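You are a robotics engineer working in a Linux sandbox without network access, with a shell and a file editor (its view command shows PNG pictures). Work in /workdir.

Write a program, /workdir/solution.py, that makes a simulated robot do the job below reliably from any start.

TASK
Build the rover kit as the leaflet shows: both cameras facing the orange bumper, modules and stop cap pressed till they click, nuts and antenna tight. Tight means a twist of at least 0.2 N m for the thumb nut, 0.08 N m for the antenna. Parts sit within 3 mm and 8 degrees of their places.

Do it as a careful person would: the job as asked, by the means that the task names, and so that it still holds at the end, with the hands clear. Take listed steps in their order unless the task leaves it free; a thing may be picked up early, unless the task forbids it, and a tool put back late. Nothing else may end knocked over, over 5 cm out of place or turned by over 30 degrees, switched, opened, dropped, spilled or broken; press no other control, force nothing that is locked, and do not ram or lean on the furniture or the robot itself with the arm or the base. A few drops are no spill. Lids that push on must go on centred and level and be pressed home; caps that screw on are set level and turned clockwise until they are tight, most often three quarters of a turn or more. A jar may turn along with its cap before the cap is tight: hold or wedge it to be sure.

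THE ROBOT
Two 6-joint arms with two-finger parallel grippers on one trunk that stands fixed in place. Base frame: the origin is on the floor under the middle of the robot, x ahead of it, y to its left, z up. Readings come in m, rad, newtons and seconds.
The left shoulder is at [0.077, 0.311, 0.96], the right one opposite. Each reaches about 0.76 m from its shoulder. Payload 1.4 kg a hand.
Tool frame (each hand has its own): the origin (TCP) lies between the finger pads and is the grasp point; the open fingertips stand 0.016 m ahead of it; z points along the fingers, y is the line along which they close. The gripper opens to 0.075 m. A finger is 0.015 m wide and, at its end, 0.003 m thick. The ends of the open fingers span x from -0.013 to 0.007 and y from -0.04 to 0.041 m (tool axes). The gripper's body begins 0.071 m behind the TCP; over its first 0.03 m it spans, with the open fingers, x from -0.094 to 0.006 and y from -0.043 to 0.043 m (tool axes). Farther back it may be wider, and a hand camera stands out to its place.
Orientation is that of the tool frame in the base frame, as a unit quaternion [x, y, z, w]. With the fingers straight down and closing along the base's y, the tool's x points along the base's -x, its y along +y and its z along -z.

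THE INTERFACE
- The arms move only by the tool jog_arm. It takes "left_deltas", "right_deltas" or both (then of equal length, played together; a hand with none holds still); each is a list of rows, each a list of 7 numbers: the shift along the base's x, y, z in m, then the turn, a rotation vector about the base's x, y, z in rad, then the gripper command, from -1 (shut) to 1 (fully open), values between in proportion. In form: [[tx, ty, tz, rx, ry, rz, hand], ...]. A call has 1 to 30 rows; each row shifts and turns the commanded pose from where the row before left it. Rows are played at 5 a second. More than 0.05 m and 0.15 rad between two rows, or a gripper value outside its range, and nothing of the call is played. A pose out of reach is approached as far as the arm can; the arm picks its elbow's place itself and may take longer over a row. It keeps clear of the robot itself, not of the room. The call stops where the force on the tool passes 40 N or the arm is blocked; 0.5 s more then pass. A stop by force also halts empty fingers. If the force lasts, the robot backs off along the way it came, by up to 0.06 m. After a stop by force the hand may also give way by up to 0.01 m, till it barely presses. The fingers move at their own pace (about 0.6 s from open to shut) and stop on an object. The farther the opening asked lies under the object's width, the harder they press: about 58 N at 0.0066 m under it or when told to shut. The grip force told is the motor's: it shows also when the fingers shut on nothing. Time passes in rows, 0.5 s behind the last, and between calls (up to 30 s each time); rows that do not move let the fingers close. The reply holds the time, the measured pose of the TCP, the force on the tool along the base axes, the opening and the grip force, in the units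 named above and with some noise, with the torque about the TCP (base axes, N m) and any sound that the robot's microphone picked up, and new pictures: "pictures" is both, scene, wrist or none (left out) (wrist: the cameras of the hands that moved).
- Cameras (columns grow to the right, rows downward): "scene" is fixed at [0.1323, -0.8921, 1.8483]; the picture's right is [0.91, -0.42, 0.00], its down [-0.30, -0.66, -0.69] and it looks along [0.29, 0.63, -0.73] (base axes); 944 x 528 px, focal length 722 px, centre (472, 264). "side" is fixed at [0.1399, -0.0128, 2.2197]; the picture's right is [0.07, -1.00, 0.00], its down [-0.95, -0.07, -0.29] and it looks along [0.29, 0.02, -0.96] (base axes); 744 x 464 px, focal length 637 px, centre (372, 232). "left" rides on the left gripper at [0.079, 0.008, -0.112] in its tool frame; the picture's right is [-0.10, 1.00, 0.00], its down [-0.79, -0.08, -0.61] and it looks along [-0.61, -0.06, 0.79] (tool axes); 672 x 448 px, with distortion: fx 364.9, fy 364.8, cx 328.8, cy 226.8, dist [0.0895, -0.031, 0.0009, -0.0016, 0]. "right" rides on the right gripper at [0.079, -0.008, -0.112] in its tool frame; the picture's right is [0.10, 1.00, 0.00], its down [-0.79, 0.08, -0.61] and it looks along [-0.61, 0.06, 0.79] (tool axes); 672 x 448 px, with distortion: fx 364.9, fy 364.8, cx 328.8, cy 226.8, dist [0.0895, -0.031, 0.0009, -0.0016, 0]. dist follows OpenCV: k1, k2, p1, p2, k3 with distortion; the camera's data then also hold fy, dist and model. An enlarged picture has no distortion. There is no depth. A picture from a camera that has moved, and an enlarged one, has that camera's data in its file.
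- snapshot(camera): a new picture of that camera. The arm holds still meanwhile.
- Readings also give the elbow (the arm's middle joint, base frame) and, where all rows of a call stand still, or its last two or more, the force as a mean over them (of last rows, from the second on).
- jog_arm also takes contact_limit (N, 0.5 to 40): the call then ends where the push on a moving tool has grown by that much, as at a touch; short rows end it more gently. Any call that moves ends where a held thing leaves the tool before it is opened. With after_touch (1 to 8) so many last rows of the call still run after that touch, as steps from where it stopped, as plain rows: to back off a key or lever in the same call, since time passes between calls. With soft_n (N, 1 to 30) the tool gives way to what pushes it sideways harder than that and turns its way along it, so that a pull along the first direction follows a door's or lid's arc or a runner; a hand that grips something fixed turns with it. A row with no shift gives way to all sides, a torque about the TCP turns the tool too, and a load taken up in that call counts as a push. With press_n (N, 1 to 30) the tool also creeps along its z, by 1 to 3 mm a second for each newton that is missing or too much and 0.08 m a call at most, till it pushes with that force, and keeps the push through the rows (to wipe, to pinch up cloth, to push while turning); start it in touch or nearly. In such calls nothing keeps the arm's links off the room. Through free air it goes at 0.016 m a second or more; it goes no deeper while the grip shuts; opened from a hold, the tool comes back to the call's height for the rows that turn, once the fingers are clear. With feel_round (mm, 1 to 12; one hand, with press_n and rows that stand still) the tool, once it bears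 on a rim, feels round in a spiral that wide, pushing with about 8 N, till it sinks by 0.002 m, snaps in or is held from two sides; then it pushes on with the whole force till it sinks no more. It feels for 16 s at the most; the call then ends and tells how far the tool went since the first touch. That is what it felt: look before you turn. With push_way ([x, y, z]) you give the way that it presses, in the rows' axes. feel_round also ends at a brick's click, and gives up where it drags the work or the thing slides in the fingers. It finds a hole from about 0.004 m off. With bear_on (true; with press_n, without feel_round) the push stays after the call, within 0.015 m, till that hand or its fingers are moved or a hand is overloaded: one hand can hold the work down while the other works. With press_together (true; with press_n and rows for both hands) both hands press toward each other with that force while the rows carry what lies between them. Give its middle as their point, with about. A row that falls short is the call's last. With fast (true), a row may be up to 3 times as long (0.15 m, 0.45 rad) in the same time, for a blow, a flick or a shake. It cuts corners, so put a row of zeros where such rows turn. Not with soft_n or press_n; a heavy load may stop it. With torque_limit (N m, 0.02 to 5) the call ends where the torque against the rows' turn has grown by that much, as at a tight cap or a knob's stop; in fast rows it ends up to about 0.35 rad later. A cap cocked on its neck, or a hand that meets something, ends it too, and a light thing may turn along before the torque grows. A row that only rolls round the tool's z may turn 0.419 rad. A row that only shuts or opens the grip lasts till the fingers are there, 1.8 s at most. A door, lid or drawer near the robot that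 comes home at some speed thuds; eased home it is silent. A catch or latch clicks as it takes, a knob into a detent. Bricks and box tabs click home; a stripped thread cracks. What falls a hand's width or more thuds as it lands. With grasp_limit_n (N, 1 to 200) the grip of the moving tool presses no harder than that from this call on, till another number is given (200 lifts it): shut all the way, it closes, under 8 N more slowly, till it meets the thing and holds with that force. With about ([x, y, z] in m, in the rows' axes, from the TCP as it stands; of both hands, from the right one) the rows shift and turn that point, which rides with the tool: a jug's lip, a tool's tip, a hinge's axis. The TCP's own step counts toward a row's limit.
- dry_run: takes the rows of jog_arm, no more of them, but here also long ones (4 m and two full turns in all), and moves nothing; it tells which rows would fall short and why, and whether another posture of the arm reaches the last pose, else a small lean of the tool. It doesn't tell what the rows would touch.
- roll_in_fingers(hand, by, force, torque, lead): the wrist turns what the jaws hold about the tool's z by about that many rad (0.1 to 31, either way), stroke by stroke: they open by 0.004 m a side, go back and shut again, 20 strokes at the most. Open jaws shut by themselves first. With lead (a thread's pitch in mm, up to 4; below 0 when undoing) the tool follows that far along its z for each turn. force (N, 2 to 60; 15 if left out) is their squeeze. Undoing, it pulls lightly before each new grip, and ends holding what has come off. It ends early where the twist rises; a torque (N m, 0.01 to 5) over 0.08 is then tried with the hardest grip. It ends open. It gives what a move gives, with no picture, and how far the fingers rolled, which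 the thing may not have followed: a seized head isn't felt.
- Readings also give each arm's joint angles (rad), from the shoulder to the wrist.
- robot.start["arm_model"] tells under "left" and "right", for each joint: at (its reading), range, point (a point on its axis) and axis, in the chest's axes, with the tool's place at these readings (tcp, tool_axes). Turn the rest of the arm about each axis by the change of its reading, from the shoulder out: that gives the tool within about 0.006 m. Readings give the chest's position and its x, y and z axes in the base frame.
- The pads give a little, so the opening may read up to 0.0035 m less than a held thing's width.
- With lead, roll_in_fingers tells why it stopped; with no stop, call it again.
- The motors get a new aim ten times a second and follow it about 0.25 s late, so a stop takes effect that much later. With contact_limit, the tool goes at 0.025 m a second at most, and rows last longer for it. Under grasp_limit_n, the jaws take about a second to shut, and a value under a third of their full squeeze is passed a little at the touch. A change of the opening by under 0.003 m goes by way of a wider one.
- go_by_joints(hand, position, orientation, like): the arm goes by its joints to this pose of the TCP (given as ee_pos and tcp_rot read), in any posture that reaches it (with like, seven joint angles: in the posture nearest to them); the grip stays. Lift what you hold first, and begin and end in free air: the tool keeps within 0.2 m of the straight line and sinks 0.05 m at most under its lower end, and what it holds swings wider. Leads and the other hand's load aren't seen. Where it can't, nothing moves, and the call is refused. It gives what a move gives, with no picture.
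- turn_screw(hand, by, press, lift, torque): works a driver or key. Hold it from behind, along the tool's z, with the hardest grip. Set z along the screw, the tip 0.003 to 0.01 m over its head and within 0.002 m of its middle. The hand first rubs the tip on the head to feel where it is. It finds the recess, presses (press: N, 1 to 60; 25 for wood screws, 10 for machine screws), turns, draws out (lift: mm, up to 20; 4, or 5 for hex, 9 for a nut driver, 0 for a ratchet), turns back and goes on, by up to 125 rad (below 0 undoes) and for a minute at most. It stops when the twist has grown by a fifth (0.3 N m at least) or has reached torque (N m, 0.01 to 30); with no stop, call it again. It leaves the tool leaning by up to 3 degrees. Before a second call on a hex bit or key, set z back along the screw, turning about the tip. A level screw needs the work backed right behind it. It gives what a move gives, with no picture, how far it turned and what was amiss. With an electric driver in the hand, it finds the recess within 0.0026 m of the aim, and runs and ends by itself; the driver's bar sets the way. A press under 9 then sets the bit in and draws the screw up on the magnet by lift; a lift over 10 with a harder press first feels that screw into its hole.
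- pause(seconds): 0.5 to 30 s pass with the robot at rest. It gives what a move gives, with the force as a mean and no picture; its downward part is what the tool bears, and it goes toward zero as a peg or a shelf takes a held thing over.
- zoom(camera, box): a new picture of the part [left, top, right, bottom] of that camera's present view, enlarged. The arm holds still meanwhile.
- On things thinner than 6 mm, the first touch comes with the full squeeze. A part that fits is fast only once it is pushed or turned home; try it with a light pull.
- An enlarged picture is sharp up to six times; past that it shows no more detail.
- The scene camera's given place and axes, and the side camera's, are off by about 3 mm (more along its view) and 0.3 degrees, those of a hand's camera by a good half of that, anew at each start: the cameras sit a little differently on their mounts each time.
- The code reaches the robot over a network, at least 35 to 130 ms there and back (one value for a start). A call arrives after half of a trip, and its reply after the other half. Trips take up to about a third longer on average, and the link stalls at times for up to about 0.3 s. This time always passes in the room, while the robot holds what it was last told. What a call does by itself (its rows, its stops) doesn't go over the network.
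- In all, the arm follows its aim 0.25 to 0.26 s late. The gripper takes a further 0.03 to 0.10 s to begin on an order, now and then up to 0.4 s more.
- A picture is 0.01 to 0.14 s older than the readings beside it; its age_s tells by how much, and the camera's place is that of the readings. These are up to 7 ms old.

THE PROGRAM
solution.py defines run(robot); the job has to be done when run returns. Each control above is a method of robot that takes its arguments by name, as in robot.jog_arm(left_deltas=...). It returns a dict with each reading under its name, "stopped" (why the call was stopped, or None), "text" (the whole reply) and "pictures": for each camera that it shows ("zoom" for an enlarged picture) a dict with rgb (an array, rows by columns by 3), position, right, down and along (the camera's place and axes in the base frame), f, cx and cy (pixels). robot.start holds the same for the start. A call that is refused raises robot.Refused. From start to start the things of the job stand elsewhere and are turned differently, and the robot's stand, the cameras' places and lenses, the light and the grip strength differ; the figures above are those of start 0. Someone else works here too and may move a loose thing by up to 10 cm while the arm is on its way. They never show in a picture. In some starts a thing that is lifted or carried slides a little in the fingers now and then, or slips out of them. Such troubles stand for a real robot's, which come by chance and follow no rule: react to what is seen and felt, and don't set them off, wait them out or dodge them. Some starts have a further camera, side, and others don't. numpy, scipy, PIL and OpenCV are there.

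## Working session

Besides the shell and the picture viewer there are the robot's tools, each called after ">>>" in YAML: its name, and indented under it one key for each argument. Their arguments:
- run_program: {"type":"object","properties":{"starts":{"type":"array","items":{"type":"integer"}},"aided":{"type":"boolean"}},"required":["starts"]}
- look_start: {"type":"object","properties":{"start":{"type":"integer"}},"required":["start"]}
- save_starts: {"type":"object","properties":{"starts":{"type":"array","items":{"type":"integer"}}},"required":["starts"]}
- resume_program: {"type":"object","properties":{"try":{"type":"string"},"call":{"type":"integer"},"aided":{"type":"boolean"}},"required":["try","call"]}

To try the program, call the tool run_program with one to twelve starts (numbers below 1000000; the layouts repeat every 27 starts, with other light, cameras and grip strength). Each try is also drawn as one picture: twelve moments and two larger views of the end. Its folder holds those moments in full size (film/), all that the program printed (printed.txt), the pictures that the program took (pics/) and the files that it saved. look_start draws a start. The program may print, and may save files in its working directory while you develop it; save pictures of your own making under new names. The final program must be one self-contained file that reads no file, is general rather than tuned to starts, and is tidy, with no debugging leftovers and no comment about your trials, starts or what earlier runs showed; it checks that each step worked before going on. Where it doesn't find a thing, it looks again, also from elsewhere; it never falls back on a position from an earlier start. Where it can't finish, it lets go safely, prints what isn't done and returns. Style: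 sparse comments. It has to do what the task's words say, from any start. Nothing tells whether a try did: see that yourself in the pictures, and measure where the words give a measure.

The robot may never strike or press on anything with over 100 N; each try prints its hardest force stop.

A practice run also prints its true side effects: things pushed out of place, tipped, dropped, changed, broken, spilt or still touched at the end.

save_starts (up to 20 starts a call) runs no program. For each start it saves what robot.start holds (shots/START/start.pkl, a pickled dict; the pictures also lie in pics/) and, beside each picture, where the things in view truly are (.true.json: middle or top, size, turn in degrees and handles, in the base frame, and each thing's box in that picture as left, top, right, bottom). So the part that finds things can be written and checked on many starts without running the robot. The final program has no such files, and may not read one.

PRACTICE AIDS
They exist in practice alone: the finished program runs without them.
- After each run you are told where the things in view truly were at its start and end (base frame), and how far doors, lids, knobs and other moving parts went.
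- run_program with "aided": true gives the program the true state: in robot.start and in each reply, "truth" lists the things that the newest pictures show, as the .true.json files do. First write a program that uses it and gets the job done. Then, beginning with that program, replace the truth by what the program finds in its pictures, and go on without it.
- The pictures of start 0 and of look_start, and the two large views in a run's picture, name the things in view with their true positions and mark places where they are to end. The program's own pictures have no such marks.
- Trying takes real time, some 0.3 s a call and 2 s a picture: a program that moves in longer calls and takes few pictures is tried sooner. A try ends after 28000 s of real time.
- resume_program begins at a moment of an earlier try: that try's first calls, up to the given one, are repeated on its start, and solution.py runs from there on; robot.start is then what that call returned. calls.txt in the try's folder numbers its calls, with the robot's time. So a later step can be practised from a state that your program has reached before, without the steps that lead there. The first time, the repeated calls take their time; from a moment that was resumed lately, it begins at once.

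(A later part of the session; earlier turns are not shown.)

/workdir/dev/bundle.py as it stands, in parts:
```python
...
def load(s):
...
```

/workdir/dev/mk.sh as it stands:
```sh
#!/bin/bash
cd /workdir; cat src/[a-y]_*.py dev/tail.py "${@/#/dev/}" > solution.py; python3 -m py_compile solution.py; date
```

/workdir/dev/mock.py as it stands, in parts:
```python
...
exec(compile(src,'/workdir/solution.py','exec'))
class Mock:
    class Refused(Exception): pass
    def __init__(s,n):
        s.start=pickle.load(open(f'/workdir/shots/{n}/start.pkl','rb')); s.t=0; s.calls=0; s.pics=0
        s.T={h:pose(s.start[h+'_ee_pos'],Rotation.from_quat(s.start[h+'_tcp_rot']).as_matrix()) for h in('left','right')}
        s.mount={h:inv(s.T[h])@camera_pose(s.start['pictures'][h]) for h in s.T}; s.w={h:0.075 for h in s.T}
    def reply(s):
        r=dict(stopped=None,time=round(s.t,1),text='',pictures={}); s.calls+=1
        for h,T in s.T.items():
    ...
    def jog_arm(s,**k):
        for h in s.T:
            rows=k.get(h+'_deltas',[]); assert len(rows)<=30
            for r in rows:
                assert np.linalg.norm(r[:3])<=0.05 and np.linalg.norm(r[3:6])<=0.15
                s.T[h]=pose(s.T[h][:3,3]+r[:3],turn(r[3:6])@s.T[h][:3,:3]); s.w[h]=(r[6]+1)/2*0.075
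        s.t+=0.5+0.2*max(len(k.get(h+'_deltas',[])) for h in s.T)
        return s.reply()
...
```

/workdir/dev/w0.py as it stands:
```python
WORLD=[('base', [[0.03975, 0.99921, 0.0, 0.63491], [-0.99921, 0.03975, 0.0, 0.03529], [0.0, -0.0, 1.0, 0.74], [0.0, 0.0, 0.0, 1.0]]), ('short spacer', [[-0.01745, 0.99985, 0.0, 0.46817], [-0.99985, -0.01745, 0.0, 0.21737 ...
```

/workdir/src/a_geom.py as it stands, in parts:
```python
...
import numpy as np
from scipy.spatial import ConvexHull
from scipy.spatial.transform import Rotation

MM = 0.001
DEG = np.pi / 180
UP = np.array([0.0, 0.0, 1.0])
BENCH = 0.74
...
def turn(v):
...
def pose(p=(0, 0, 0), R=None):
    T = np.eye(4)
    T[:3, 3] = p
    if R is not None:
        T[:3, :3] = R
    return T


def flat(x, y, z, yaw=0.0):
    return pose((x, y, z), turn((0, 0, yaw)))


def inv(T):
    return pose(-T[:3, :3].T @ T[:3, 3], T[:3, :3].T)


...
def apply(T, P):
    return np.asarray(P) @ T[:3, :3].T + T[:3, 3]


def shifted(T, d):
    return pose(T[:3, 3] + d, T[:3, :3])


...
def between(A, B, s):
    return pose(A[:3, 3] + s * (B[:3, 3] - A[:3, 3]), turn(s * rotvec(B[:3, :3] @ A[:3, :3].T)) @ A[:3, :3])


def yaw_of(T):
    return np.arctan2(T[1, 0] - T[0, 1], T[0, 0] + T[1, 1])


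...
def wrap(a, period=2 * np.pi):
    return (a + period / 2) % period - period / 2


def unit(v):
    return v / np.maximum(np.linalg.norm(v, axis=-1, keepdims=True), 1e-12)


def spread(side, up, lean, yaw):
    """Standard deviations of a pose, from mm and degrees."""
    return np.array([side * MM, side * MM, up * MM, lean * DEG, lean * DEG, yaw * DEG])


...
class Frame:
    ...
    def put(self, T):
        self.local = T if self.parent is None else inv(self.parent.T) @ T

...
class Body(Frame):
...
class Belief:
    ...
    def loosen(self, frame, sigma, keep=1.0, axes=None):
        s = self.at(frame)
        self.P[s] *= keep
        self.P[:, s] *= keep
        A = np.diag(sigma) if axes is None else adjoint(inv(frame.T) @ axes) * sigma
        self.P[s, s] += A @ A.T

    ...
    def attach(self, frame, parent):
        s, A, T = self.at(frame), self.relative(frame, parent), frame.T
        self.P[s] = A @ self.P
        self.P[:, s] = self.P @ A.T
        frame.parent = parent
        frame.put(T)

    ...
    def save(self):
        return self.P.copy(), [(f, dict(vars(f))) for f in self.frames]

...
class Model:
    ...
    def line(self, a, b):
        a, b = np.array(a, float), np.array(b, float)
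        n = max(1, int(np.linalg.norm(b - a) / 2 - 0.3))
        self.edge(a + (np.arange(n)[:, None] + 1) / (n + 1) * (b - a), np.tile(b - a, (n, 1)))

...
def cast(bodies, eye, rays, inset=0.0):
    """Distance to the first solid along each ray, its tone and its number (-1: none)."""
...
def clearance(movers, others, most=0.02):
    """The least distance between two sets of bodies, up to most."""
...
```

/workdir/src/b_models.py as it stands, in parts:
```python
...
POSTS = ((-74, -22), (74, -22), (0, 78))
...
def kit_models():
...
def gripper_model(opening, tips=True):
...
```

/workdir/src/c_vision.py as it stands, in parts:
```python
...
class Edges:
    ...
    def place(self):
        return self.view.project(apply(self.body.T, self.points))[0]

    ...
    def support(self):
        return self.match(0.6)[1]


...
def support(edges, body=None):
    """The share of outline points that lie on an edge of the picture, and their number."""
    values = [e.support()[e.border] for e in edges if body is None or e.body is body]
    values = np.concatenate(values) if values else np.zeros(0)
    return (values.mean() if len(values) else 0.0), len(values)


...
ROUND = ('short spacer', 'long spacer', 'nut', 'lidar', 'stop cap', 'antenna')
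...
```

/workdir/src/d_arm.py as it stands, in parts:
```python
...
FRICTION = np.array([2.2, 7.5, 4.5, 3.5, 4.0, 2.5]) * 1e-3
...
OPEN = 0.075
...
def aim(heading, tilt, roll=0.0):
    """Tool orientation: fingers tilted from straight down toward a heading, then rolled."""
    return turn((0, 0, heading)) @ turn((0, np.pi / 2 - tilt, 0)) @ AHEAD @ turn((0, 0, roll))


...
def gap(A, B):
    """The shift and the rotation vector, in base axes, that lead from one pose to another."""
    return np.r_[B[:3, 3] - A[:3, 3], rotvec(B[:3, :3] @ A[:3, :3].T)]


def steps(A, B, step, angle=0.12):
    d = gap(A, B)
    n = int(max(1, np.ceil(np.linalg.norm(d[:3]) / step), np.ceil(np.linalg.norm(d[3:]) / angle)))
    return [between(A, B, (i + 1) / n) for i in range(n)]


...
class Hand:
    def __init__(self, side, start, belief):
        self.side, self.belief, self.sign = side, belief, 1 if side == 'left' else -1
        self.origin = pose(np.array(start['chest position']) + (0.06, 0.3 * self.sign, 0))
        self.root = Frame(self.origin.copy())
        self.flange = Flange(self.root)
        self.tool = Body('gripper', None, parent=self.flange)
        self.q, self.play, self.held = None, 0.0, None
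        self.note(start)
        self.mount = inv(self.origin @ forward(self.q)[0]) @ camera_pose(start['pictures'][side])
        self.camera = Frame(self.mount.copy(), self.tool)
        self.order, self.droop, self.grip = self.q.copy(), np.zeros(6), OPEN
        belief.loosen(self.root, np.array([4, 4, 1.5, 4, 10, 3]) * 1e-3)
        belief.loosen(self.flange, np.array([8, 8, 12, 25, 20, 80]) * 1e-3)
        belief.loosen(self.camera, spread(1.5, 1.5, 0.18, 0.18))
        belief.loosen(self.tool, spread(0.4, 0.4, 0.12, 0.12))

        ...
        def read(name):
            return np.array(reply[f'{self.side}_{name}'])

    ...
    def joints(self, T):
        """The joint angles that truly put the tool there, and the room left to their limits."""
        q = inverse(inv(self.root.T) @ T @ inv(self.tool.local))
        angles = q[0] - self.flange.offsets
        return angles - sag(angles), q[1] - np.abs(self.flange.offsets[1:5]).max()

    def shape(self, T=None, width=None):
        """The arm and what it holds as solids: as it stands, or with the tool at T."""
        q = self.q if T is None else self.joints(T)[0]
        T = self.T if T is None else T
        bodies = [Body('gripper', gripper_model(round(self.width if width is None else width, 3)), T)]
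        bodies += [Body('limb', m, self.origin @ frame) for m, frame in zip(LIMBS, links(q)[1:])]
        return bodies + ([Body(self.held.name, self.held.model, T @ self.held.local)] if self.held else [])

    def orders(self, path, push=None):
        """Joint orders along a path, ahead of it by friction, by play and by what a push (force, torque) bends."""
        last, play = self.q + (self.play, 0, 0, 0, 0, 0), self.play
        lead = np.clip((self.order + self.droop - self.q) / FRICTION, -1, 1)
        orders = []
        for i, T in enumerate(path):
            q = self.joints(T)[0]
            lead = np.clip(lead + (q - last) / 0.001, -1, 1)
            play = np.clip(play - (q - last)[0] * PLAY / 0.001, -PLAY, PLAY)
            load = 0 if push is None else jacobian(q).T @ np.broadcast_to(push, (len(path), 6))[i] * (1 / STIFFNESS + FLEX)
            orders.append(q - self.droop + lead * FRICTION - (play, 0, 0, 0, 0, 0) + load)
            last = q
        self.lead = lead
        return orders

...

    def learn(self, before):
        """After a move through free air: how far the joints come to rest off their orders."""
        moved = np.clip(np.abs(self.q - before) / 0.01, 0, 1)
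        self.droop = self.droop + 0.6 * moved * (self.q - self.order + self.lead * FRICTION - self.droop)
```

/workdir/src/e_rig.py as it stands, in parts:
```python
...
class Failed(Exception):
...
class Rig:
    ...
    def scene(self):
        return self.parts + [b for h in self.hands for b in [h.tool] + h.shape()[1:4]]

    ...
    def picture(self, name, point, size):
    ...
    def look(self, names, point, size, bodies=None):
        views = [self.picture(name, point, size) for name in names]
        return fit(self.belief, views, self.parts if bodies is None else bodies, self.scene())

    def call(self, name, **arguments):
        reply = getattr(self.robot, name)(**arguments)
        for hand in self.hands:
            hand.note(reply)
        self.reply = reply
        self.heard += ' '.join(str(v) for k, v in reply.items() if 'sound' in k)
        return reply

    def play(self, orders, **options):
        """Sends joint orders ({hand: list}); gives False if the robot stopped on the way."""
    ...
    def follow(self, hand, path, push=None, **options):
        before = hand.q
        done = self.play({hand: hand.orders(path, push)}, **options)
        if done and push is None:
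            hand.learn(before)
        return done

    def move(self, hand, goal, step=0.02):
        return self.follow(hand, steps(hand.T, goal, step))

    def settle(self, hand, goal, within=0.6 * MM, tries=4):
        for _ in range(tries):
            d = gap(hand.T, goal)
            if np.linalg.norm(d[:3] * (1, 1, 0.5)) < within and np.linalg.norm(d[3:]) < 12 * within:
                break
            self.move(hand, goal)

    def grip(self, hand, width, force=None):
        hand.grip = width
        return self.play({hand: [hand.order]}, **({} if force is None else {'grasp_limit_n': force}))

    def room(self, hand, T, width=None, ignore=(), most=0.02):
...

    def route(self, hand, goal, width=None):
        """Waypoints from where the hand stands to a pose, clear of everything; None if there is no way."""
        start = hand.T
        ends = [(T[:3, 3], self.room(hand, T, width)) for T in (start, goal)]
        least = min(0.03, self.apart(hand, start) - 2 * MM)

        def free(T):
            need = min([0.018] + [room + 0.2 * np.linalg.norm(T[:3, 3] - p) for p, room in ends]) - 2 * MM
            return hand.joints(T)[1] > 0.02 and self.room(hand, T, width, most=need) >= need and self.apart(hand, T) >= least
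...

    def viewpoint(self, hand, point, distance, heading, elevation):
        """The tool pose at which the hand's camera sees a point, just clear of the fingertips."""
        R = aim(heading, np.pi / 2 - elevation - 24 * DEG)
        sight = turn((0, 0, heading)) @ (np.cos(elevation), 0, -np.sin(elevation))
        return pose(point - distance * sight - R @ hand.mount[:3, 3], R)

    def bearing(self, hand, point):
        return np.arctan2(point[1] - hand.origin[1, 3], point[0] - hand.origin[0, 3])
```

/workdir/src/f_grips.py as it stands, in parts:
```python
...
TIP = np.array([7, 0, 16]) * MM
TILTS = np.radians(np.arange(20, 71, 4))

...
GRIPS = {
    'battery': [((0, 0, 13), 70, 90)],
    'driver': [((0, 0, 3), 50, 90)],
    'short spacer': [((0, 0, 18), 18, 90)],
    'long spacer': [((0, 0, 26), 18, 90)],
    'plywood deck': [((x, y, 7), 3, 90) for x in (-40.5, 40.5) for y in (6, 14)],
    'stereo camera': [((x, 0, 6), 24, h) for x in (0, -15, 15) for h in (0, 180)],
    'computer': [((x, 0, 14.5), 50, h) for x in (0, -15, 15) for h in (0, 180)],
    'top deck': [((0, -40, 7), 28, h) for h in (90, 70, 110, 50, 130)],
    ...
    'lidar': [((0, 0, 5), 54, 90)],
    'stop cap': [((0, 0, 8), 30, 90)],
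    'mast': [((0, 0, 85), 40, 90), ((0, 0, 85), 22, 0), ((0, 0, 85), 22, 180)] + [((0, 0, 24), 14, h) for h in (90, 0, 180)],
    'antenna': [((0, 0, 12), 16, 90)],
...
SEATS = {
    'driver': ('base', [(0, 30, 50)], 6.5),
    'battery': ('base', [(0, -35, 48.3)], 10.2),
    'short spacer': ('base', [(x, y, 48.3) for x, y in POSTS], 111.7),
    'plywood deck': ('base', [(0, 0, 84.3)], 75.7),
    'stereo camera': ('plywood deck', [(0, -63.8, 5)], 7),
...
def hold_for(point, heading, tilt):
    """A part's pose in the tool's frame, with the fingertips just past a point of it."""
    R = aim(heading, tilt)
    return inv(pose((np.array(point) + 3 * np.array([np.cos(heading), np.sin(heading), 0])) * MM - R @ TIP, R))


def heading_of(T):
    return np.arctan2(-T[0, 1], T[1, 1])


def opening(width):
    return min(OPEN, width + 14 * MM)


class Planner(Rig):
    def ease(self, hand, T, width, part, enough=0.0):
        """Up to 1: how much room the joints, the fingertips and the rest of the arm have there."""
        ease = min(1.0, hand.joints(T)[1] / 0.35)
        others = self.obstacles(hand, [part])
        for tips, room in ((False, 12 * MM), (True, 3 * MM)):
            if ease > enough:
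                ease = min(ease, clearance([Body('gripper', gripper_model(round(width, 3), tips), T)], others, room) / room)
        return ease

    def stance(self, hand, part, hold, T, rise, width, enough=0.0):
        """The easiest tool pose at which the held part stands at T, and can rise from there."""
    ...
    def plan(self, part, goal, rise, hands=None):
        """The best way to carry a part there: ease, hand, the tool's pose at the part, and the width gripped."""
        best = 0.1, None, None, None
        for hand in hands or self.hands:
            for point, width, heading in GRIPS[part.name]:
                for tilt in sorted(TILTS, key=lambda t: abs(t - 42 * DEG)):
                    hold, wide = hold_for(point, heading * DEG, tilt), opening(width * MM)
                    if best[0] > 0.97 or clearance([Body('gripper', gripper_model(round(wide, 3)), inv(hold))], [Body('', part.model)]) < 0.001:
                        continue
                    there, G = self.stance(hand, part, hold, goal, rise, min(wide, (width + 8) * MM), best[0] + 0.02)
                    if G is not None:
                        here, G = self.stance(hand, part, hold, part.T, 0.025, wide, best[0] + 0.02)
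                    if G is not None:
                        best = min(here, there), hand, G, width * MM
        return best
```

```bash
cd /workdir; python3 - <<'E'
p='src/d_arm.py'; s=open(p).read()
s=s.replace("self.order, self.droop, self.grip = self.q.copy(), np.zeros(6), OPEN","self.order, self.droop, self.friction, self.grip = self.q.copy(), np.zeros(6), FRICTION.copy(), OPEN")
s=s.replace("lead = np.clip((self.order + self.droop - self.q) / FRICTION, -1, 1)","lead = np.clip((self.order + self.droop - self.q) / self.friction, -1, 1)")
s=s.replace("orders.append(q - self.droop + lead * FRICTION - (play, 0, 0, 0, 0, 0) + load)","orders.append(q - self.droop + lead * self.friction - (play, 0, 0, 0, 0, 0) + load)")
i=s.index("    def learn(self, before):")
s=s[:i]+'''    def learn(self, before):
        """After a move through free air: how far friction and weight leave the joints off their orders."""
        way, lead = np.abs(self.q - before), self.order + self.droop - self.q
        side = np.where(way > 0.0015, self.lead, np.sign(lead))
        surprise = np.where((way > 0.0015) | (np.abs(lead) > self.friction), side * self.friction - lead, 0)
        share = 0.4 * np.exp(-way.max() / 0.3)
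        self.droop = self.droop + (0.75 - share) * surprise
        self.friction = np.clip(self.friction - share * side * surprise, FRICTION / 2, 2.5 * FRICTION)
'''
open(p,'w').write(s)

p='src/e_rig.py'; s=open(p).read()
s=s.replace("self.heard += ' '.join(str(v) for k, v in reply.items() if 'sound' in k)","self.heard += ' '.join(line for line in reply['text'].splitlines() if line.startswith('heard'))")
i=s.index("    def route(self"); j=s.index("    def viewpoint(")
s=s[:i]+'''    def route(self, hand, goal, width, margin):
        """Waypoints from where the hand stands to a pose, clear of everything; None if there is no way."""
        start, others = hand.T, self.other(hand).shape()
        ends = [(T[:3, 3], self.room(hand, T, width), self.apart(hand, T)) for T in (start, goal)]

        def free(T):
            slack = [0.2 * max(0, np.linalg.norm(T[:3, 3] - end[0]) - 0.02) for end in ends]
            room, apart = (min(k * margin, *(end[k] + s for end, s in zip(ends, slack))) - MM for k in (1, 2))
            return (hand.joints(T)[1] > 0.03 and self.room(hand, T, width, most=room) >= room
                    and clearance(hand.shape(T), others, apart) >= apart)

        def clear(A, B):
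            path = steps(A, B, 0.012, 0.08)
            return all(free(T) for k in (0, 4, 2, 6, 1, 5, 3, 7) for T in path[::-1][k::8])

        nodes = []
        for T in (start, goal):
            back = -turn(heading_of(T) * UP)[:, 0]
            nodes += [shifted(T, up * UP + away * back) for up in (0, 0.025, 0.05, 0.09, 0.14, 0.2) for away in (0, 0.04, 0.09, 0.16) if up or away]
        for heading in np.radians([-30, -5, 20]) * hand.sign:
            for far, high in ((0.33, 0.0), (0.45, 0.05), (0.5, 0.12)):
                nodes.append(pose(apply(hand.origin, (far * np.cos(heading), far * np.sin(heading), high)), aim(heading, 2 * far - 0.1)))
        nodes = [start, goal] + [T for T in nodes if hand.joints(T)[1] > 0.1]
        places, ways = np.array([T[:3, 3] for T in nodes]), np.array([T[:3, :3].ravel() for T in nodes])
        cost = cdist(places, places) + 0.05 * cdist(ways, ways) + 0.03
        good = {0, 1}
        for _ in range(400):
            before = dijkstra(cost, indices=1, return_predecessors=True)[1]
            if before[0] < 0:
                return None
            chain = [0]
            while chain[-1] != 1:
                chain.append(before[chain[-1]])
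            for item in chain + list(zip(chain, chain[1:])):
                if item not in good:
                    if not (clear(nodes[item[0]], nodes[item[1]]) if isinstance(item, tuple) else free(nodes[item])):
                        cost[item] = cost.T[item] = np.inf
                        break
                    good.add(item)
            else:
                return [nodes[i] for i in chain]

    def travel(self, hand, goal, width=None):
        width = hand.width if width is None else width
        for margin in (0.018, 0.010, 0.005):
            route = self.route(hand, goal, max(width, hand.width), margin)
            if route:
                break
        else:
            raise Failed('no clear way for the arm')
        if hand.held is None:
            hand.grip = width
        path = []
        for A, B in zip(route, route[1:]):
            n = len(steps(A, B, 1.8 * margin, 0.1)) + 1
            s = (np.arange(n) + 1) / n
            path += [between(A, B, k) for k in 0.55 * s + 0.45 * (1 - np.cos(np.pi * s)) / 2]
        if not self.follow(hand, path):
            raise Failed('the arm was stopped')

'''+s[j:]
s=s.replace("""    def grip(self, hand, width, force=None):
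        hand.grip = width
        return self.play({hand: [hand.order]}, **({} if force is None else {'grasp_limit_n': force}))
""","""    def grip(self, hand, width, force=200):
        hand.grip = width
        return self.play({hand: [hand.order]}, grasp_limit_n=force)
""")
open(p,'w').write(s)

p='src/a_geom.py'; s=open(p).read()
s=s.replace("from scipy.spatial import ConvexHull\n","from scipy.sparse.csgraph import dijkstra\nfrom scipy.spatial import ConvexHull\nfrom scipy.spatial.distance import cdist\n")
open(p,'w').write(s)

p='src/f_grips.py'; s=open(p).read()
s=s.replace("[((x, y, 7), 3, 90) for x in (-40.5, 40.5) for y in (6, 14)]","[((x, 4, 8), 3, 90) for x in (-40.5, 40.5)]")
s=s.replace(" + [((0, 0, 24), 14, h) for h in (90, 0, 180)]","")
s=s.replace("TILTS = np.radians(np.arange(20, 71, 4))","TILTS = np.radians([44, 48, 40, 52, 36, 55, 32, 58, 28, 62, 24, 66])")
s=s.replace("for tilt in sorted(TILTS, key=lambda t: abs(t - 42 * DEG)):","for tilt in TILTS:")
s=s.replace("min(wide, (width + 8) * MM), best[0] + 0.02)","min(wide, (width + 3) * MM), best[0] + 0.04)").replace("0.025, wide, best[0] + 0.02)","0.025, wide, best[0] + 0.04)")
s=s.replace("return min(OPEN, width + 14 * MM)","return min(OPEN, width + (14 if width > 5 * MM else 10) * MM)")
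s=s.replace("for tips, room in ((False, 12 * MM), (True, 3 * MM)):","for tips, room in ((False, 9 * MM), (True, 2.4 * MM)):")
s+='''
    def vantage(self, hand, part, poses):
        """A pose from which this hand sees a part well while the other takes it through these tool poses."""
        worker = self.other(hand)
        busy = [b for T in poses for b in worker.shape(T)]
        T = poses[-1] @ inv(worker.T) @ part.T if worker.held is part else part.T
        marks = apply(T, part.model.points[::max(1, len(part.model.points) // 60)])
        point = apply(T, (0, 0, 0.005))
        screens = [b for b in self.parts if b is not part] + worker.shape(poses[-1])[:4]
        across = unit(point - (poses[-1] @ worker.mount)[:3, 3])
        options = [hand.T] + [self.viewpoint(hand, point, distance, self.bearing(hand, point) - hand.sign * swing * DEG, rise * DEG)
                              for distance in (0.3, 0.38, 0.46) for swing in (-15, 0, 15, 30, 45, 60) for rise in (14, 25, 38)]
        scored = []
        for V in options:
            eye = V @ hand.mount
            sight = apply(inv(eye), point)
            if hand.joints(V)[1] > 0.15 and np.abs(sight[:2]).max() < 0.35 * sight[2]:
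                depth = cast(screens + hand.shape(V)[:1], eye[:3, 3], unit(marks - eye[:3, 3]))[0]
                seen = np.mean(depth > np.linalg.norm(marks - eye[:3, 3], axis=1) - MM)
                angle = np.linalg.norm(np.cross(across, unit(point - eye[:3, 3])))
                scored.append((seen * angle / sight[2] ** 0.3 * (1.15 if V is options[0] else 1), V))
        for _, V in sorted(scored, key=lambda s: -s[0]):
            if self.room(hand, V) > 0.018 and clearance(hand.shape(V), busy, 0.05) > 0.04:
                return V
        return self.rest(hand)

    def rest(self, hand):
        return pose(hand.origin[:3, 3] + (0.3, 0.06 * hand.sign, 0.0), aim(0.2 * hand.sign, 30 * DEG))
'''
open(p,'w').write(s)
E
cat > src/g_work.py <<'E'
# ---------------------------------------------------------------- picking up and setting on

class Worker(Planner):
    def track(self, hands, part, point, size, sigma, axes=None):
        """Looks at a part that may have shifted by sigma, or by more; gives the share of its outline found."""
        views = [self.picture(h.side, point, size) for h in hands]
        start, best = self.belief.save(), (-1, None)
        for wider in (1, 3, 8):
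            self.belief.restore(start)
            self.belief.loosen(part, wider * sigma, axes=axes)
            share = support(fit(self.belief, views, self.parts, self.scene()), part)[0]
            if share > best[0] + 0.06:
                best = share, self.belief.save()
            if best[0] > 0.66:
                break
        self.belief.restore(best[1])
        return best[0]

    def size_of(self, part):
        return float(np.clip(2 * part.model.radius + 0.03, 0.09, 0.3))

    def watch(self, hands, part, slide=0.5):
        """Measures how a held part lies in the fingers."""
        hand = next(h for h in self.hands if h.held is part)
        sigma = slide * np.array([MM, 0.3 * MM, MM, 0.5 * DEG, 2 * DEG, 0.5 * DEG])
        return self.track(hands, part, apply(part.T, part.model.middle * (1, 1, 0.5)), self.size_of(part), sigma, hand.T)

    def pick(self, hand, part, G, width):
        hold = inv(G) @ part.T

        def goal(z):
            return shifted(part.T @ inv(hold), z * UP)

        self.travel(hand, goal(0.035), opening(width))
        for z, doubt in ((0.014, 2.0), (0, 0.3)):
            self.track([hand], part, apply(part.T, part.model.middle), self.size_of(part), spread(doubt, 0, 0, 0 if part.name in ROUND else doubt))
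            self.move(hand, goal(z), 0.006)
        self.settle(hand, goal(0), 1.2 * MM, 2)
        self.grip(hand, 0)
        if not -0.005 < hand.width - width < 0.003:
            self.grip(hand, opening(width))
            self.move(hand, goal(0.035), 0.01)
            raise Failed(f'missed the {part.name}')
        self.belief.attach(part, hand.tool)
        hand.held = part
        self.belief.loosen(part, np.array([0.5 * MM, MM, 0.5 * MM, DEG, DEG, DEG]), axes=hand.T)
        self.move(hand, shifted(hand.T, 0.028 * UP), 0.007)
        self.watch([hand], part)

    def release(self, hand, host):
        part = hand.held
        self.belief.attach(part, host)
        hand.held = None
        self.grip(hand, min(OPEN, hand.width + (0.009 if hand.width > 0.005 else 0.005)))

    def off(self, part, seat):
        """How far a part's foot lies from a seat, in base axes."""
        return gap(seat.T, part.T)

    def align(self, hand, part, seat, height, eyes):
        """Brings the held part over its seat by sight, coming down to this height."""
        for z in (0.012, 0.005, 0.002, 0, 0, 0, 0):
            self.watch(eyes, part, 0.5 if z > 0.01 else 0.15)
            d = self.off(part, seat)
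            side = np.linalg.norm(d[:2]) + abs(d[5]) * part.model.radius * 0.6 * (part.name not in ROUND)
            if d[2] < height + 0.0045 and side < 0.55 * MM and np.linalg.norm(d[3:5]) < 1.2 * DEG:
                break
            self.move(hand, shifted(seat.T, max(height, min(d[2], height + z)) * UP) @ inv(part.local), 0.005)

    def lower(self, hand, part, seat, height, force=0.0, step=0.003):
        goal = shifted(seat.T, height * UP) @ inv(part.local)
        path = steps(hand.T, goal, step) + [goal]
        return self.follow(hand, path, np.outer(np.linspace(0, force, len(path)), (0, 0, -1, 0, 0, 0)))

    def relax(self, hand):
        self.follow(hand, [hand.T] * 2, np.zeros(6))

    def enter(self, hand, part, seat, entry, eyes):
        """Gets the held part started on its seat."""
        for attempt in range(4):
            self.align(hand, part, seat, entry + 0.003, eyes)
            depth = max(0, entry - 0.008)
            self.lower(hand, part, seat, depth, 1.0)
            for radius in (1.5, 3.0, None):
                self.watch(eyes, part, 0.5)
                if self.off(part, seat)[2] < entry - 0.003:
                    return
                if radius:
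                    goal = shifted(seat.T, depth * UP) @ inv(part.local)
                    circle = [np.array([np.cos(a), np.sin(a), 0]) for a in np.linspace(0, 2 * np.pi, 10)] + [np.zeros(3)]
                    self.follow(hand, [shifted(goal, radius * MM * c) for c in circle], np.array([np.r_[0.2 * radius * c - 1.5 * UP, 0, 0, 0] for c in circle]))
            self.relax(hand)
            self.move(hand, shifted(seat.T, (entry + 0.012) * UP) @ inv(part.local), 0.005)
        raise Failed(f'the {part.name} does not go on')

    def press(self, hand, part, seat, click):
        self.heard = ''
        self.lower(hand, part, seat, 0, 0.0, 0.006)
        for force in (2, 4, 7) if click else (1.5,):
            goal = seat.T @ inv(part.local)
            self.follow(hand, [goal] * 3, np.array([0, 0, -force, 0, 0, 0]))
            if 'snap' in self.heard or 'click' in self.heard:
                break
        self.relax(hand)

    def carry(self, hand, part, seat, entry):
        """Takes the held part to just over its seat, with the other hand looking on."""
        G = self.stance(hand, part, part.local, seat.T, entry + 0.008, hand.width + 3 * MM, -9)[1]
        if part.name in ROUND:
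            seat.put(pose(seat.T[:3, 3], turn(UP * wrap(yaw_of(G @ part.local) - yaw_of(seat.T))) @ seat.T[:3, :3]))
        poses = [shifted(G, z * UP) for z in (0, entry / 2, entry + 0.025, entry)]
        other = self.other(hand)
        V = self.vantage(other, part, poses)
        if np.abs(gap(other.T, V)).max() > 0.005:
            self.travel(other, V)
        self.travel(hand, poses[2])

    def mount(self, part, index=0):
        name, places, entry = SEATS[part.name]
        host, entry = self.named(name), entry * MM
        seat = Frame(pose(np.array(places[index]) * MM), host)
        ease, hand, G, width = self.plan(part, seat.T, entry + 0.008)
        if hand is None:
            raise Failed(f'the {part.name} is out of reach')
        if self.apart(hand, shifted(G, 0.02 * UP)) < 0.04:
            self.travel(self.other(hand), self.rest(self.other(hand)))
        self.pick(hand, part, G, width)
        self.carry(hand, part, seat, entry)
        eyes = [hand, self.other(hand)]
        self.enter(hand, part, seat, entry, eyes)
        self.press(hand, part, seat, part.name in CLICKS)
        self.release(hand, host)
        self.move(hand, shifted(hand.T, 0.025 * UP), 0.007)
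        self.track(eyes, part, apply(part.T, part.model.middle), self.size_of(part), spread(1, 1.5, 1, 0 if part.name in ROUND else 1))
        return hand, seat

    def named(self, name, index=0):
        return [b for b in self.parts if b.name == name][index]

    def post_grips(self, hand, base, post, poses, low):
        """Ways to hold a post while the base goes through these poses: (ease, tool poses), best first."""
        found, home = [], base.local
        for z in (low, low + 15, low + 30):
            points = [apply(T, np.array([*post, z]) * MM) for T in poses]
            for tilt in np.radians([52, 58, 64]):
                for swing in np.radians([-10, 5, 20, 35]) * -hand.sign:
                    path = [pose(p, aim(self.bearing(hand, p) + swing, tilt)) for p in points]
                    ease = 1.0
                    for k in (0, -1, len(poses) // 2):
                        base.local = poses[k]
                        ease = min(ease, self.ease(hand, path[k], 0.024, None, 0.2)) if ease > 0.2 else ease
                    found.append((ease - (z - low) / 300, path))
        base.local = home
        return sorted(found, key=lambda f: -f[0])[:8]

    def shift_base(self, goal, low):
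        """Slides and turns the base on the bench, with a hand on each side post."""
        base = self.named('base')
        poses = [base.T] + steps(base.T, goal, 0.005, 0.05)
        pairs = [(min(a, b, min(clearance(self.left.shape(A[k], 0.024), self.right.shape(B[k], 0.024), 0.03) for k in (0, -1)) / 0.03), A, B)
                 for a, A in self.post_grips(self.left, base, POSTS[0], poses, low)[:4]
                 for b, B in self.post_grips(self.right, base, POSTS[1], poses, low)[:4]]
        ease, *paths = max(pairs, key=lambda p: p[0])
        if ease < 0.2:
            raise Failed('the base is out of reach')
        paths = dict(zip(self.hands, paths))
        holds = {hand: inv(base.T) @ path[0] for hand, path in paths.items()}

        def behind(T):
            return shifted(T, -0.03 * T[:3, 2])

        for hand in self.hands:
            if self.apart(hand, paths[hand][0]) < 0.03:
                self.travel(self.other(hand), self.rest(self.other(hand)))
            self.travel(hand, behind(base.T @ holds[hand]), 0.024)
            self.track([hand], base, apply(base.T, (0, 0, 0.08)), 0.3, spread(0.5, 0, 0, 0.3))
            self.move(hand, base.T @ holds[hand], 0.008)
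        for hand in self.hands:
            hand.grip = 0
        self.play({hand: [hand.order] for hand in self.hands}, grasp_limit_n=20)
        marks = [apply(inv(base.T), hand.T[:3, 3]) for hand in self.hands]
        pushes = {hand: np.array([np.r_[3 * unit(B[:3, 3] - A[:3, 3]), 0, 0, 0] for A, B in zip(path, path[1:])]) for hand, path in paths.items()}
        self.play({hand: hand.orders(path[1:], pushes[hand] * np.minimum(1, np.arange(1, len(path))[:, None] / 3)) for hand, path in paths.items()})
        for _ in range(4):
            if max(np.linalg.norm(gap(hand.T, path[-1])[:2]) for hand, path in paths.items()) < 0.004:
                break
            self.play({hand: [hand.order + s * (hand.joints(path[-1])[0] - hand.q) for s in (0.4, 0.8)] for hand, path in paths.items()})
        self.play({hand: hand.orders([hand.T] * 3) for hand in self.hands})
        was, now = marks[1] - marks[0], self.right.T[:3, 3] - self.left.T[:3, 3]
        T = flat(0, 0, BENCH, np.arctan2(now[1], now[0]) - np.arctan2(was[1], was[0]))
        base.local = shifted(T, ((self.left.T[:3, 3] + self.right.T[:3, 3]) / 2 - apply(T, np.mean(marks, 0))) * (1, 1, 0))
        for hand in self.hands:
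            hand.grip = 0.024
        self.play({hand: [hand.order] for hand in self.hands}, grasp_limit_n=200)
        self.play({hand: hand.orders(steps(hand.T, behind(hand.T), 0.008)) for hand in self.hands})
        self.track(self.hands, base, apply(base.T, (0, 0, 0.08)), 0.3, spread(2, 0, 0, 1.5))


CLICKS = ('driver', 'battery', 'stereo camera', 'computer', 'lidar', 'stop cap', 'mast')


E
cat > dev/tail.py <<'E'

# ======== development helpers
import pickle, time, base64, zlib
np.set_printoptions(precision=1,suppress=True,linewidth=200)
DBG=dict(calls=0,n=0,log=[],t=0,quiet=False)
def draw(view,edges,gamma=0.7):
    im=(255*(view.rgb/255.)**gamma).astype(np.uint8)
    for e in edges:
        if e.view is not view or not len(e): continue
        for uv,w in zip(e.place(),e.support()):
            cv2.circle(im,tuple(int(x) for x in uv*16),12,(0,255,255) if w>0.4 else (255,0,255),-1,cv2.LINE_AA,4)
    return im
def mm(d): return ' '.join('%.1f'%x for x in np.r_[d[:3]/MM,d[3:]/DEG])
def say(*a): print('%d/%.0f'%(DBG['calls'],DBG['t']),*a)
_fit=fit
def fit(belief,views,bodies,scene,*a,**k):
    edges=_fit(belief,views,bodies,scene,*a,**k); DBG['edges']=edges; DBG.setdefault('fits',[]).append(([draw(v,edges) for v in views],views,edges,[support(edges,b) for b in bodies],list(bodies)))
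    return edges
def save_fit(part=None,share=None):
    fits=DBG.pop('fits',[])
    if not fits: return ''
    ims,views,edges,sup,bodies=fits[-1] if part is None else min(fits,key=lambda f:abs(f[3][f[4].index(part)][0]-share))
    for im,v in zip(ims,views):
        if v.frame.parent is not None: im=im[::-1,::-1]
        cv2.imwrite('v%04d.jpg'%v.number,im[...,::-1],[cv2.IMWRITE_JPEG_QUALITY,85])
    return 'v%s x%d '%([v.number for v in views],len(fits))+' '.join('%s %.2f/%d'%(b.name[:5],*s) for b,s in zip(bodies,sup) if s[1]>12 and (b is part or b.name=='base' or s[0]<0.5))
class Spy:
    def __init__(s,robot): s.robot=robot; s.start=robot.start; s.Refused=robot.Refused
    def __getattr__(s,name):
        def call(**k):
            r=getattr(s.robot,name)(**k); DBG['calls']+=1; DBG['t']=r.get('time',DBG['t'])
            extra=[l for l in r.get('text','').split('\n') if l and not l.startswith(('left','right','chest','time','stops so far'))] if name not in('zoom','snapshot') else []
            if extra: say('   >>',name,extra)
            return r
        return call
def wrap_method(cls,name,before=None,after=None):
    f=getattr(cls,name)
    def g(self,*a,**k):
        x=before(self,*a,**k) if before else None
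        r=f(self,*a,**k)
        if after: after(self,r,x,*a,**k)
        return r
    setattr(cls,name,g)
def _number(self,r,x,*a): r.number=DBG['calls']
wrap_method(Rig,'picture',after=_number)
wrap_method(Rig,'look',after=lambda self,r,x,*a,**k:say('  look',save_fit()))
def _track(self,r,x,hands,part,*a,**k):
    s=DBG.get('seat'); say('  track',save_fit(part,r),'| moved',mm(gap(x,part.T)),*(('| off',mm(gap(s.T,part.T))) if s is not None and np.linalg.norm(gap(s.T,part.T)[:2])<0.03 else ()))
wrap_method(Worker,'track',lambda self,hands,part,*a,**k:part.T,_track)
def _follow(self,r,x,hand,path,push=None,**k):
    F=None if push is None else np.broadcast_to(push,(len(path),6))[-1]
    DBG['log'].append(dict(side=hand.side,q0=x[0],order0=x[1],q=hand.q,order=hand.order,lead=hand.lead,push=F,held=hand.held and hand.held.name,n=len(path),ok=r,droop=x[2],friction=x[3],goal=hand.joints(path[-1])[0]))
    if not DBG['quiet']: say('   ',hand.side[0],'move n',len(path),'err',mm(gap(path[-1],hand.T)),*(() if push is None else ('push',F[:3],'F',self.reply[hand.side+'_contact_force'])),'w %.1f'%(hand.width*1000))
wrap_method(Rig,'follow',lambda self,hand,*a,**k:(hand.q,hand.order,hand.droop,hand.friction),_follow)
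wrap_method(Rig,'grip',after=lambda self,r,x,hand,*a,**k:say('   ',hand.side[0],'grip w %.1f'%(hand.width*1000),self.reply[hand.side+'_finger_force']))
def tilt_of(T): return np.arccos(-T[2,2])/DEG
wrap_method(Planner,'plan',lambda *a,**k:time.process_time(),lambda self,r,x,part,*a,**k:say('PLAN',part.name,'%.2f'%r[0],*((r[1].side,'tilt %.0f head %.0f'%(tilt_of(r[2]),heading_of(r[2])/DEG)) if r[1] else ()),'%.1fs'%(time.process_time()-x)))
def _carry(self,hand,part,seat,*a): DBG['seat']=seat
wrap_method(Worker,'carry',_carry)
wrap_method(Rig,'route',lambda *a:time.process_time(),lambda self,r,x,hand,goal,width,margin:(r is None or time.process_time()-x>4) and say('    route',hand.side,margin,r and len(r),'%.1fs'%(time.process_time()-x)))
def known_world(rig,W,side=1.0):
    M=kit_models()
    for n,T in W:
        b=Body(n,M[n],np.array(T)); rig.parts.append(b); rig.belief.loosen(b,spread(side,0.05,0.02,0 if n in ROUND else 0.7))
        if 'deck' in n:
            b=Body('bars',M['bars'],shifted(np.array(T),-0.016*UP)); rig.parts.append(b)
def part(rig,n,i=0): return [b for b in rig.parts if b.name==n][i]
def state(rig,h,tag=''):
    r=rig.reply; s=h.side
    say(tag,'tool',mm(np.r_[h.T[:3,3],0,0,0])[:-12],'F',r[s+'_contact_force'],'M',r[s+'_moment'],'w',r[s+'_grip_width'],r[s+'_finger_force'],'lead',((h.order+h.droop-h.q)*1000).round(0),r['stopped'])
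# checkpoints
import io, types
def _reg():
    return {k:v for k,v in globals().items() if isinstance(v,type) and v.__module__==__name__}
class _P(pickle.Pickler):
    def persistent_id(s,o):
        if isinstance(o,type) and o.__name__ in _reg() and _reg()[o.__name__] is o: return ('class',o.__name__)
        if isinstance(o,Model): return ('model',s.names.get(id(o)))
        if isinstance(o,Spy): return ('robot',0)
class _U(pickle.Unpickler):
    def persistent_load(s,p): return {'class':lambda n:_reg()[n],'model':lambda n:s.M.get(n) or gripper_model(0.075),'robot':lambda n:s.robot}[p[0]](p[1])
def checkpoint(rig,tag):
    f=io.BytesIO(); p=_P(f,4); p.names={id(b.model):b.name for b in rig.parts}
    keep=rig.__dict__.pop('reply',None); rig.belief.P=rig.belief.P; p.dump((rig.__dict__,DBG['calls'],tag)); rig.reply=keep
    open('ck_%04d.pkl'%DBG['calls'],'wb').write(zlib.compress(f.getvalue())); say('==== checkpoint',tag)
    pickle.dump(DBG['log'],open('log.pkl','wb'))
def restore(cls,robot,text):
    u=_U(io.BytesIO(zlib.decompress(base64.b85decode(text)))); u.M=kit_models(); u.robot=robot
    d,DBG['calls'],tag=u.load(); rig=cls.__new__(cls); rig.__dict__.update(d); rig.reply=robot.start
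    for h in rig.hands: h.tool.model=gripper_model(round(h.width,3))
    return rig,tag
def script(robot,stages,cls=None):
    cls=cls or Worker; robot=Spy(robot); names=[n for n,_ in stages]
    if 'CK' in globals(): rig,tag=restore(cls,robot,CK); stages=stages[names.index(tag):]
    else: rig=cls(robot)
    try:
        for n,f in stages:
            if DBG['calls']: checkpoint(rig,n)
            DBG['seat']=None; f(rig)
    finally: pickle.dump(DBG['log'],open('log.pkl','wb'))
E
cat > dev/ck.sh <<'E'
#!/bin/bash
# ck.sh RUN CALL -> dev/ck.py
python3 -c "
import base64,sys
print('CK='+repr(base64.b85encode(open('/workdir/runs/$1/ck_%04d.pkl'%$2,'rb').read()).decode()))" > /workdir/dev/ck.py; ls -la /workdir/dev/ck.py
E
chmod +x dev/ck.sh
cat > dev/e8.py <<'E'
def calibrate(rig):
    known_world(rig,WORLD); c=part(rig,'base').T[:3,3]+0.05*UP
    for h in rig.hands:
        for p,d,el,sw in ((np.array([0.56,0.28*h.sign,0.75]),0.3,50,0),(c,0.34,25,40)):
            rig.travel(h,rig.viewpoint(h,p,d,rig.bearing(h,p)-h.sign*sw*DEG,el*DEG)); rig.look([h.side],p,1.0)
def shift(dl,low):
    def f(rig):
        goal=flat(part(rig,'rack').T[0,3]+0.137,0.04,BENCH,(dl-90)*DEG); rig.shift_base(goal,low); say('base off',mm(gap(goal,part(rig,'base').T)))
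    return f
def mount(n,i=0,j=None): return lambda rig:rig.mount(part(rig,n,i),i if j is None else j)
STAGES=[('cal',calibrate),('shift1',shift(-12,75)),('driver',mount('driver')),('battery',mount('battery')),
  ('s0',mount('short spacer',0,2)),('s1',mount('short spacer',1,1)),('s2',mount('short spacer',2,0)),('ply',mount('plywood deck')),('stereo',mount('stereo camera')),('shift2',shift(35,110)),('end',lambda r:0)]
def run(robot): script(robot,STAGES)
E
dev/mk.sh w0.py e8.py; time python3 dev/mock.py 0 2>&1 | grep -v "move n" | cut -c1-200 | head -120
```

```text
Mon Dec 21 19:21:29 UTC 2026
2/3   look v[2] x1 base 0.00/285 short 0.00/45 long  0.00/25 short 0.00/45 short 0.00/46 plywo 0.00/222 top d 0.00/30 batte 0.00/60 compu 0.00/77 drive 0.00/58 rack 0.00/70
4/6   look v[4] x1 base 0.00/440 long  0.00/46 long  0.00/34 short 0.00/17 long  0.00/28 plywo 0.00/25 top d 0.00/101 mast 0.00/53 stere 0.00/31 nut 0.00/14 nut 0.00/14 lidar 0.00/29 stop  0.00/22 nut
6/8   look v[6] x1 base 0.00/327 top d 0.00/171 mast 0.00/55 stere 0.00/54 nut 0.00/20 nut 0.00/37 lidar 0.00/38 stop  0.00/44 nut 0.00/29 rack 0.00/80
8/12   look v[8] x1 base 0.00/436 short 0.00/14 long  0.00/27 short 0.00/16 long  0.00/31 short 0.00/17 long  0.00/45 plywo 0.00/103 batte 0.00/22 compu 0.00/24 mast 0.00/73 anten 0.00/54 rack 0.00/59
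8/12 ==== checkpoint shift1
10/14   track v[10] x3 base 0.00/642 plywo 0.00/50 top d 0.00/85 lidar 0.00/40 stop  0.00/31 nut 0.00/18 | moved 0.0 0.0 0.0 0.0 0.0 0.0
13/16   track v[13] x3 base 0.00/487 short 0.00/23 long  0.00/30 short 0.00/28 short 0.00/22 plywo 0.00/71 batte 0.00/22 compu 0.00/24 drive 0.00/15 rack 0.00/50 | moved 0.0 0.0 0.0 0.0 0.0 0.0
23/25   track v[22, 23] x3 base 0.00/1113 short 0.00/21 long  0.00/35 short 0.00/22 long  0.00/45 short 0.00/17 long  0.00/36 plywo 0.00/152 top d 0.00/96 batte 0.00/17 compu 0.00/23 mast 0.00/24 driv
23/25 base off -1.7 1.6 0.0 0.0 0.0 -0.4
23/25 ==== checkpoint driver
23/25 PLAN driver 1.00 left tilt 44 head 18 0.2s
25/28   track v[25] x3 plywo 0.00/55 compu 0.00/84 drive 0.00/79 | moved 0.0 0.0 0.0 0.0 0.0 -0.0
27/30   track v[27] x3 plywo 0.00/44 compu 0.00/75 drive 0.00/74 | moved 0.0 0.0 0.0 0.0 0.0 -0.0
29/31     l grip w 0.0 0
30/32     l grip w 64.0 0
Traceback (most recent call last):
  File "/workdir/dev/mock.py", line 38, in <module>
    m=Mock(int(sys.argv[1])); t=time.time(); run(m); print('sim',m.t,'calls',m.calls,'pics',m.pics,'cpu',time.time()-t)
                                             ~~~^^^
  File "/workdir/solution.py", line 1523, in run
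    def run(robot): script(robot,STAGES)
                    ~~~~~~^^^^^^^^^^^^^^
  File "/workdir/solution.py", line 1508, in script
    DBG['seat']=None; f(rig)
                      ~^^^^^
  File "/workdir/solution.py", line 1520, in <lambda>
    def mount(n,i=0,j=None): return lambda rig:rig.mount(part(rig,n,i),i if j is None else j)
                                               ~~~~~~~~~^^^^^^^^^^^^^^^^^^^^^^^^^^^^^^^^^^^^^
  File "/workdir/solution.py", line 1335, in mount
    self.pick(hand, part, G, width)
    ~~~~~~~~~^^^^^^^^^^^^^^^^^^^^^^
  File "/workdir/solution.py", line 1251, in pick
    raise Failed(f'missed the {part.name}')
Failed: missed the driver
real	0m22.149s
user	0m30.376s
sys	0m0.432s
```

```bash
cd /workdir; python3 - <<'E'
p='dev/mock.py'; s=open(p).read()
s=s.replace("s.w[h]=(r[6]+1)/2*0.075","s.w[h]=max((r[6]+1)/2*0.075,STOP.get(h,0.008) if r[6]<-0.99 else 0)")
s=s.replace("class Mock:","STOP={}\nwrap_method(Worker,'pick',lambda self,hand,part,G,width:STOP.update({hand.side:width}))\ndef fit(*a,**k): return []\nDBG['quiet']=True\nclass Mock:")
open(p,'w').write(s)
E
time python3 dev/mock.py 0 2>&1 | grep -v "track\|grip w" | cut -c1-200 | head -120
```

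```text
2/3   look 
4/6   look 
6/8   look 
8/12   look 
8/12 ==== checkpoint shift1
23/25 base off -1.7 1.6 0.0 0.0 0.0 -0.4
23/25 ==== checkpoint driver
23/25 PLAN driver 1.00 left tilt 44 head 18 0.2s
53/49 ==== checkpoint battery
53/49 PLAN battery 1.00 left tilt 44 head -4 0.1s
82/71 ==== checkpoint s0
82/71 PLAN short spacer 0.92 right tilt 66 head 16 0.6s
111/104 ==== checkpoint s1
111/104 PLAN short spacer 0.81 left tilt 44 head -17 1.5s
140/132 ==== checkpoint s2
140/132 PLAN short spacer 0.81 left tilt 44 head -23 1.4s
167/154 ==== checkpoint ply
167/154 PLAN plywood deck 0.35 left tilt 52 head 3 0.4s
194/175 ==== checkpoint stereo
194/175 PLAN stereo camera 0.96 right tilt 40 head 67 0.6s
237/201 ==== checkpoint shift2
253/224 base off 0.1 -1.5 0.0 0.0 0.0 0.5
253/224 ==== checkpoint end
sim 224.1999999999999 calls 142 pics 111 cpu 39.284467458724976
real	0m40.091s
user	0m39.277s
sys	0m0.966s
```

```bash
cd /workdir; python3 - <<'E'
p='src/f_grips.py'; s=open(p).read()
i=s.index("        best = 0.1, None, None, None"); j=s.index("    def vantage(")
s=s[:i]+'''        best = 0.1, None, None, None
        for tilt in TILTS:
            awkward = 0.6 * abs(tilt - TILTS[0])
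            for hand in hands or self.hands:
                for point, width, heading in GRIPS[part.name]:
                    hold, wide, enough = hold_for(point, heading * DEG, tilt), opening(width * MM), best[0] + awkward + 0.02
                    if enough > 1 or clearance([Body('gripper', gripper_model(round(wide, 3)), inv(hold))], [Body('', part.model)]) < MM:
                        continue
                    there, G = self.stance(hand, part, hold, goal, rise, min(wide, (width + 3) * MM), enough)
                    if G is not None:
                        here, G = self.stance(hand, part, hold, part.T, 0.025, wide, enough)
                    if G is not None:
                        best = min(here, there) - awkward, hand, G, width * MM
        return best

'''+s[j:]
open(p,'w').write(s)
E
dev/mk.sh w0.py e8.py; python3 dev/mock.py 0 2>&1 | grep "PLAN\|sim\|rror"
```

```text
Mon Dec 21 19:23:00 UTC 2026
23/25 PLAN driver 1.00 left tilt 44 head 18 0.1s
53/49 PLAN battery 1.00 left tilt 44 head -4 0.1s
82/71 PLAN short spacer 0.70 left tilt 55 head -11 0.6s
115/96 PLAN short spacer 0.81 left tilt 44 head -17 1.3s
143/120 PLAN short spacer 0.81 left tilt 44 head -23 0.8s
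170/142 PLAN plywood deck 0.26 left tilt 52 head 3 0.4s
197/163 PLAN stereo camera 1.00 right tilt 44 head 67 0.2s
sim 208.59999999999997 calls 138 pics 105 cpu 31.189130544662476
```

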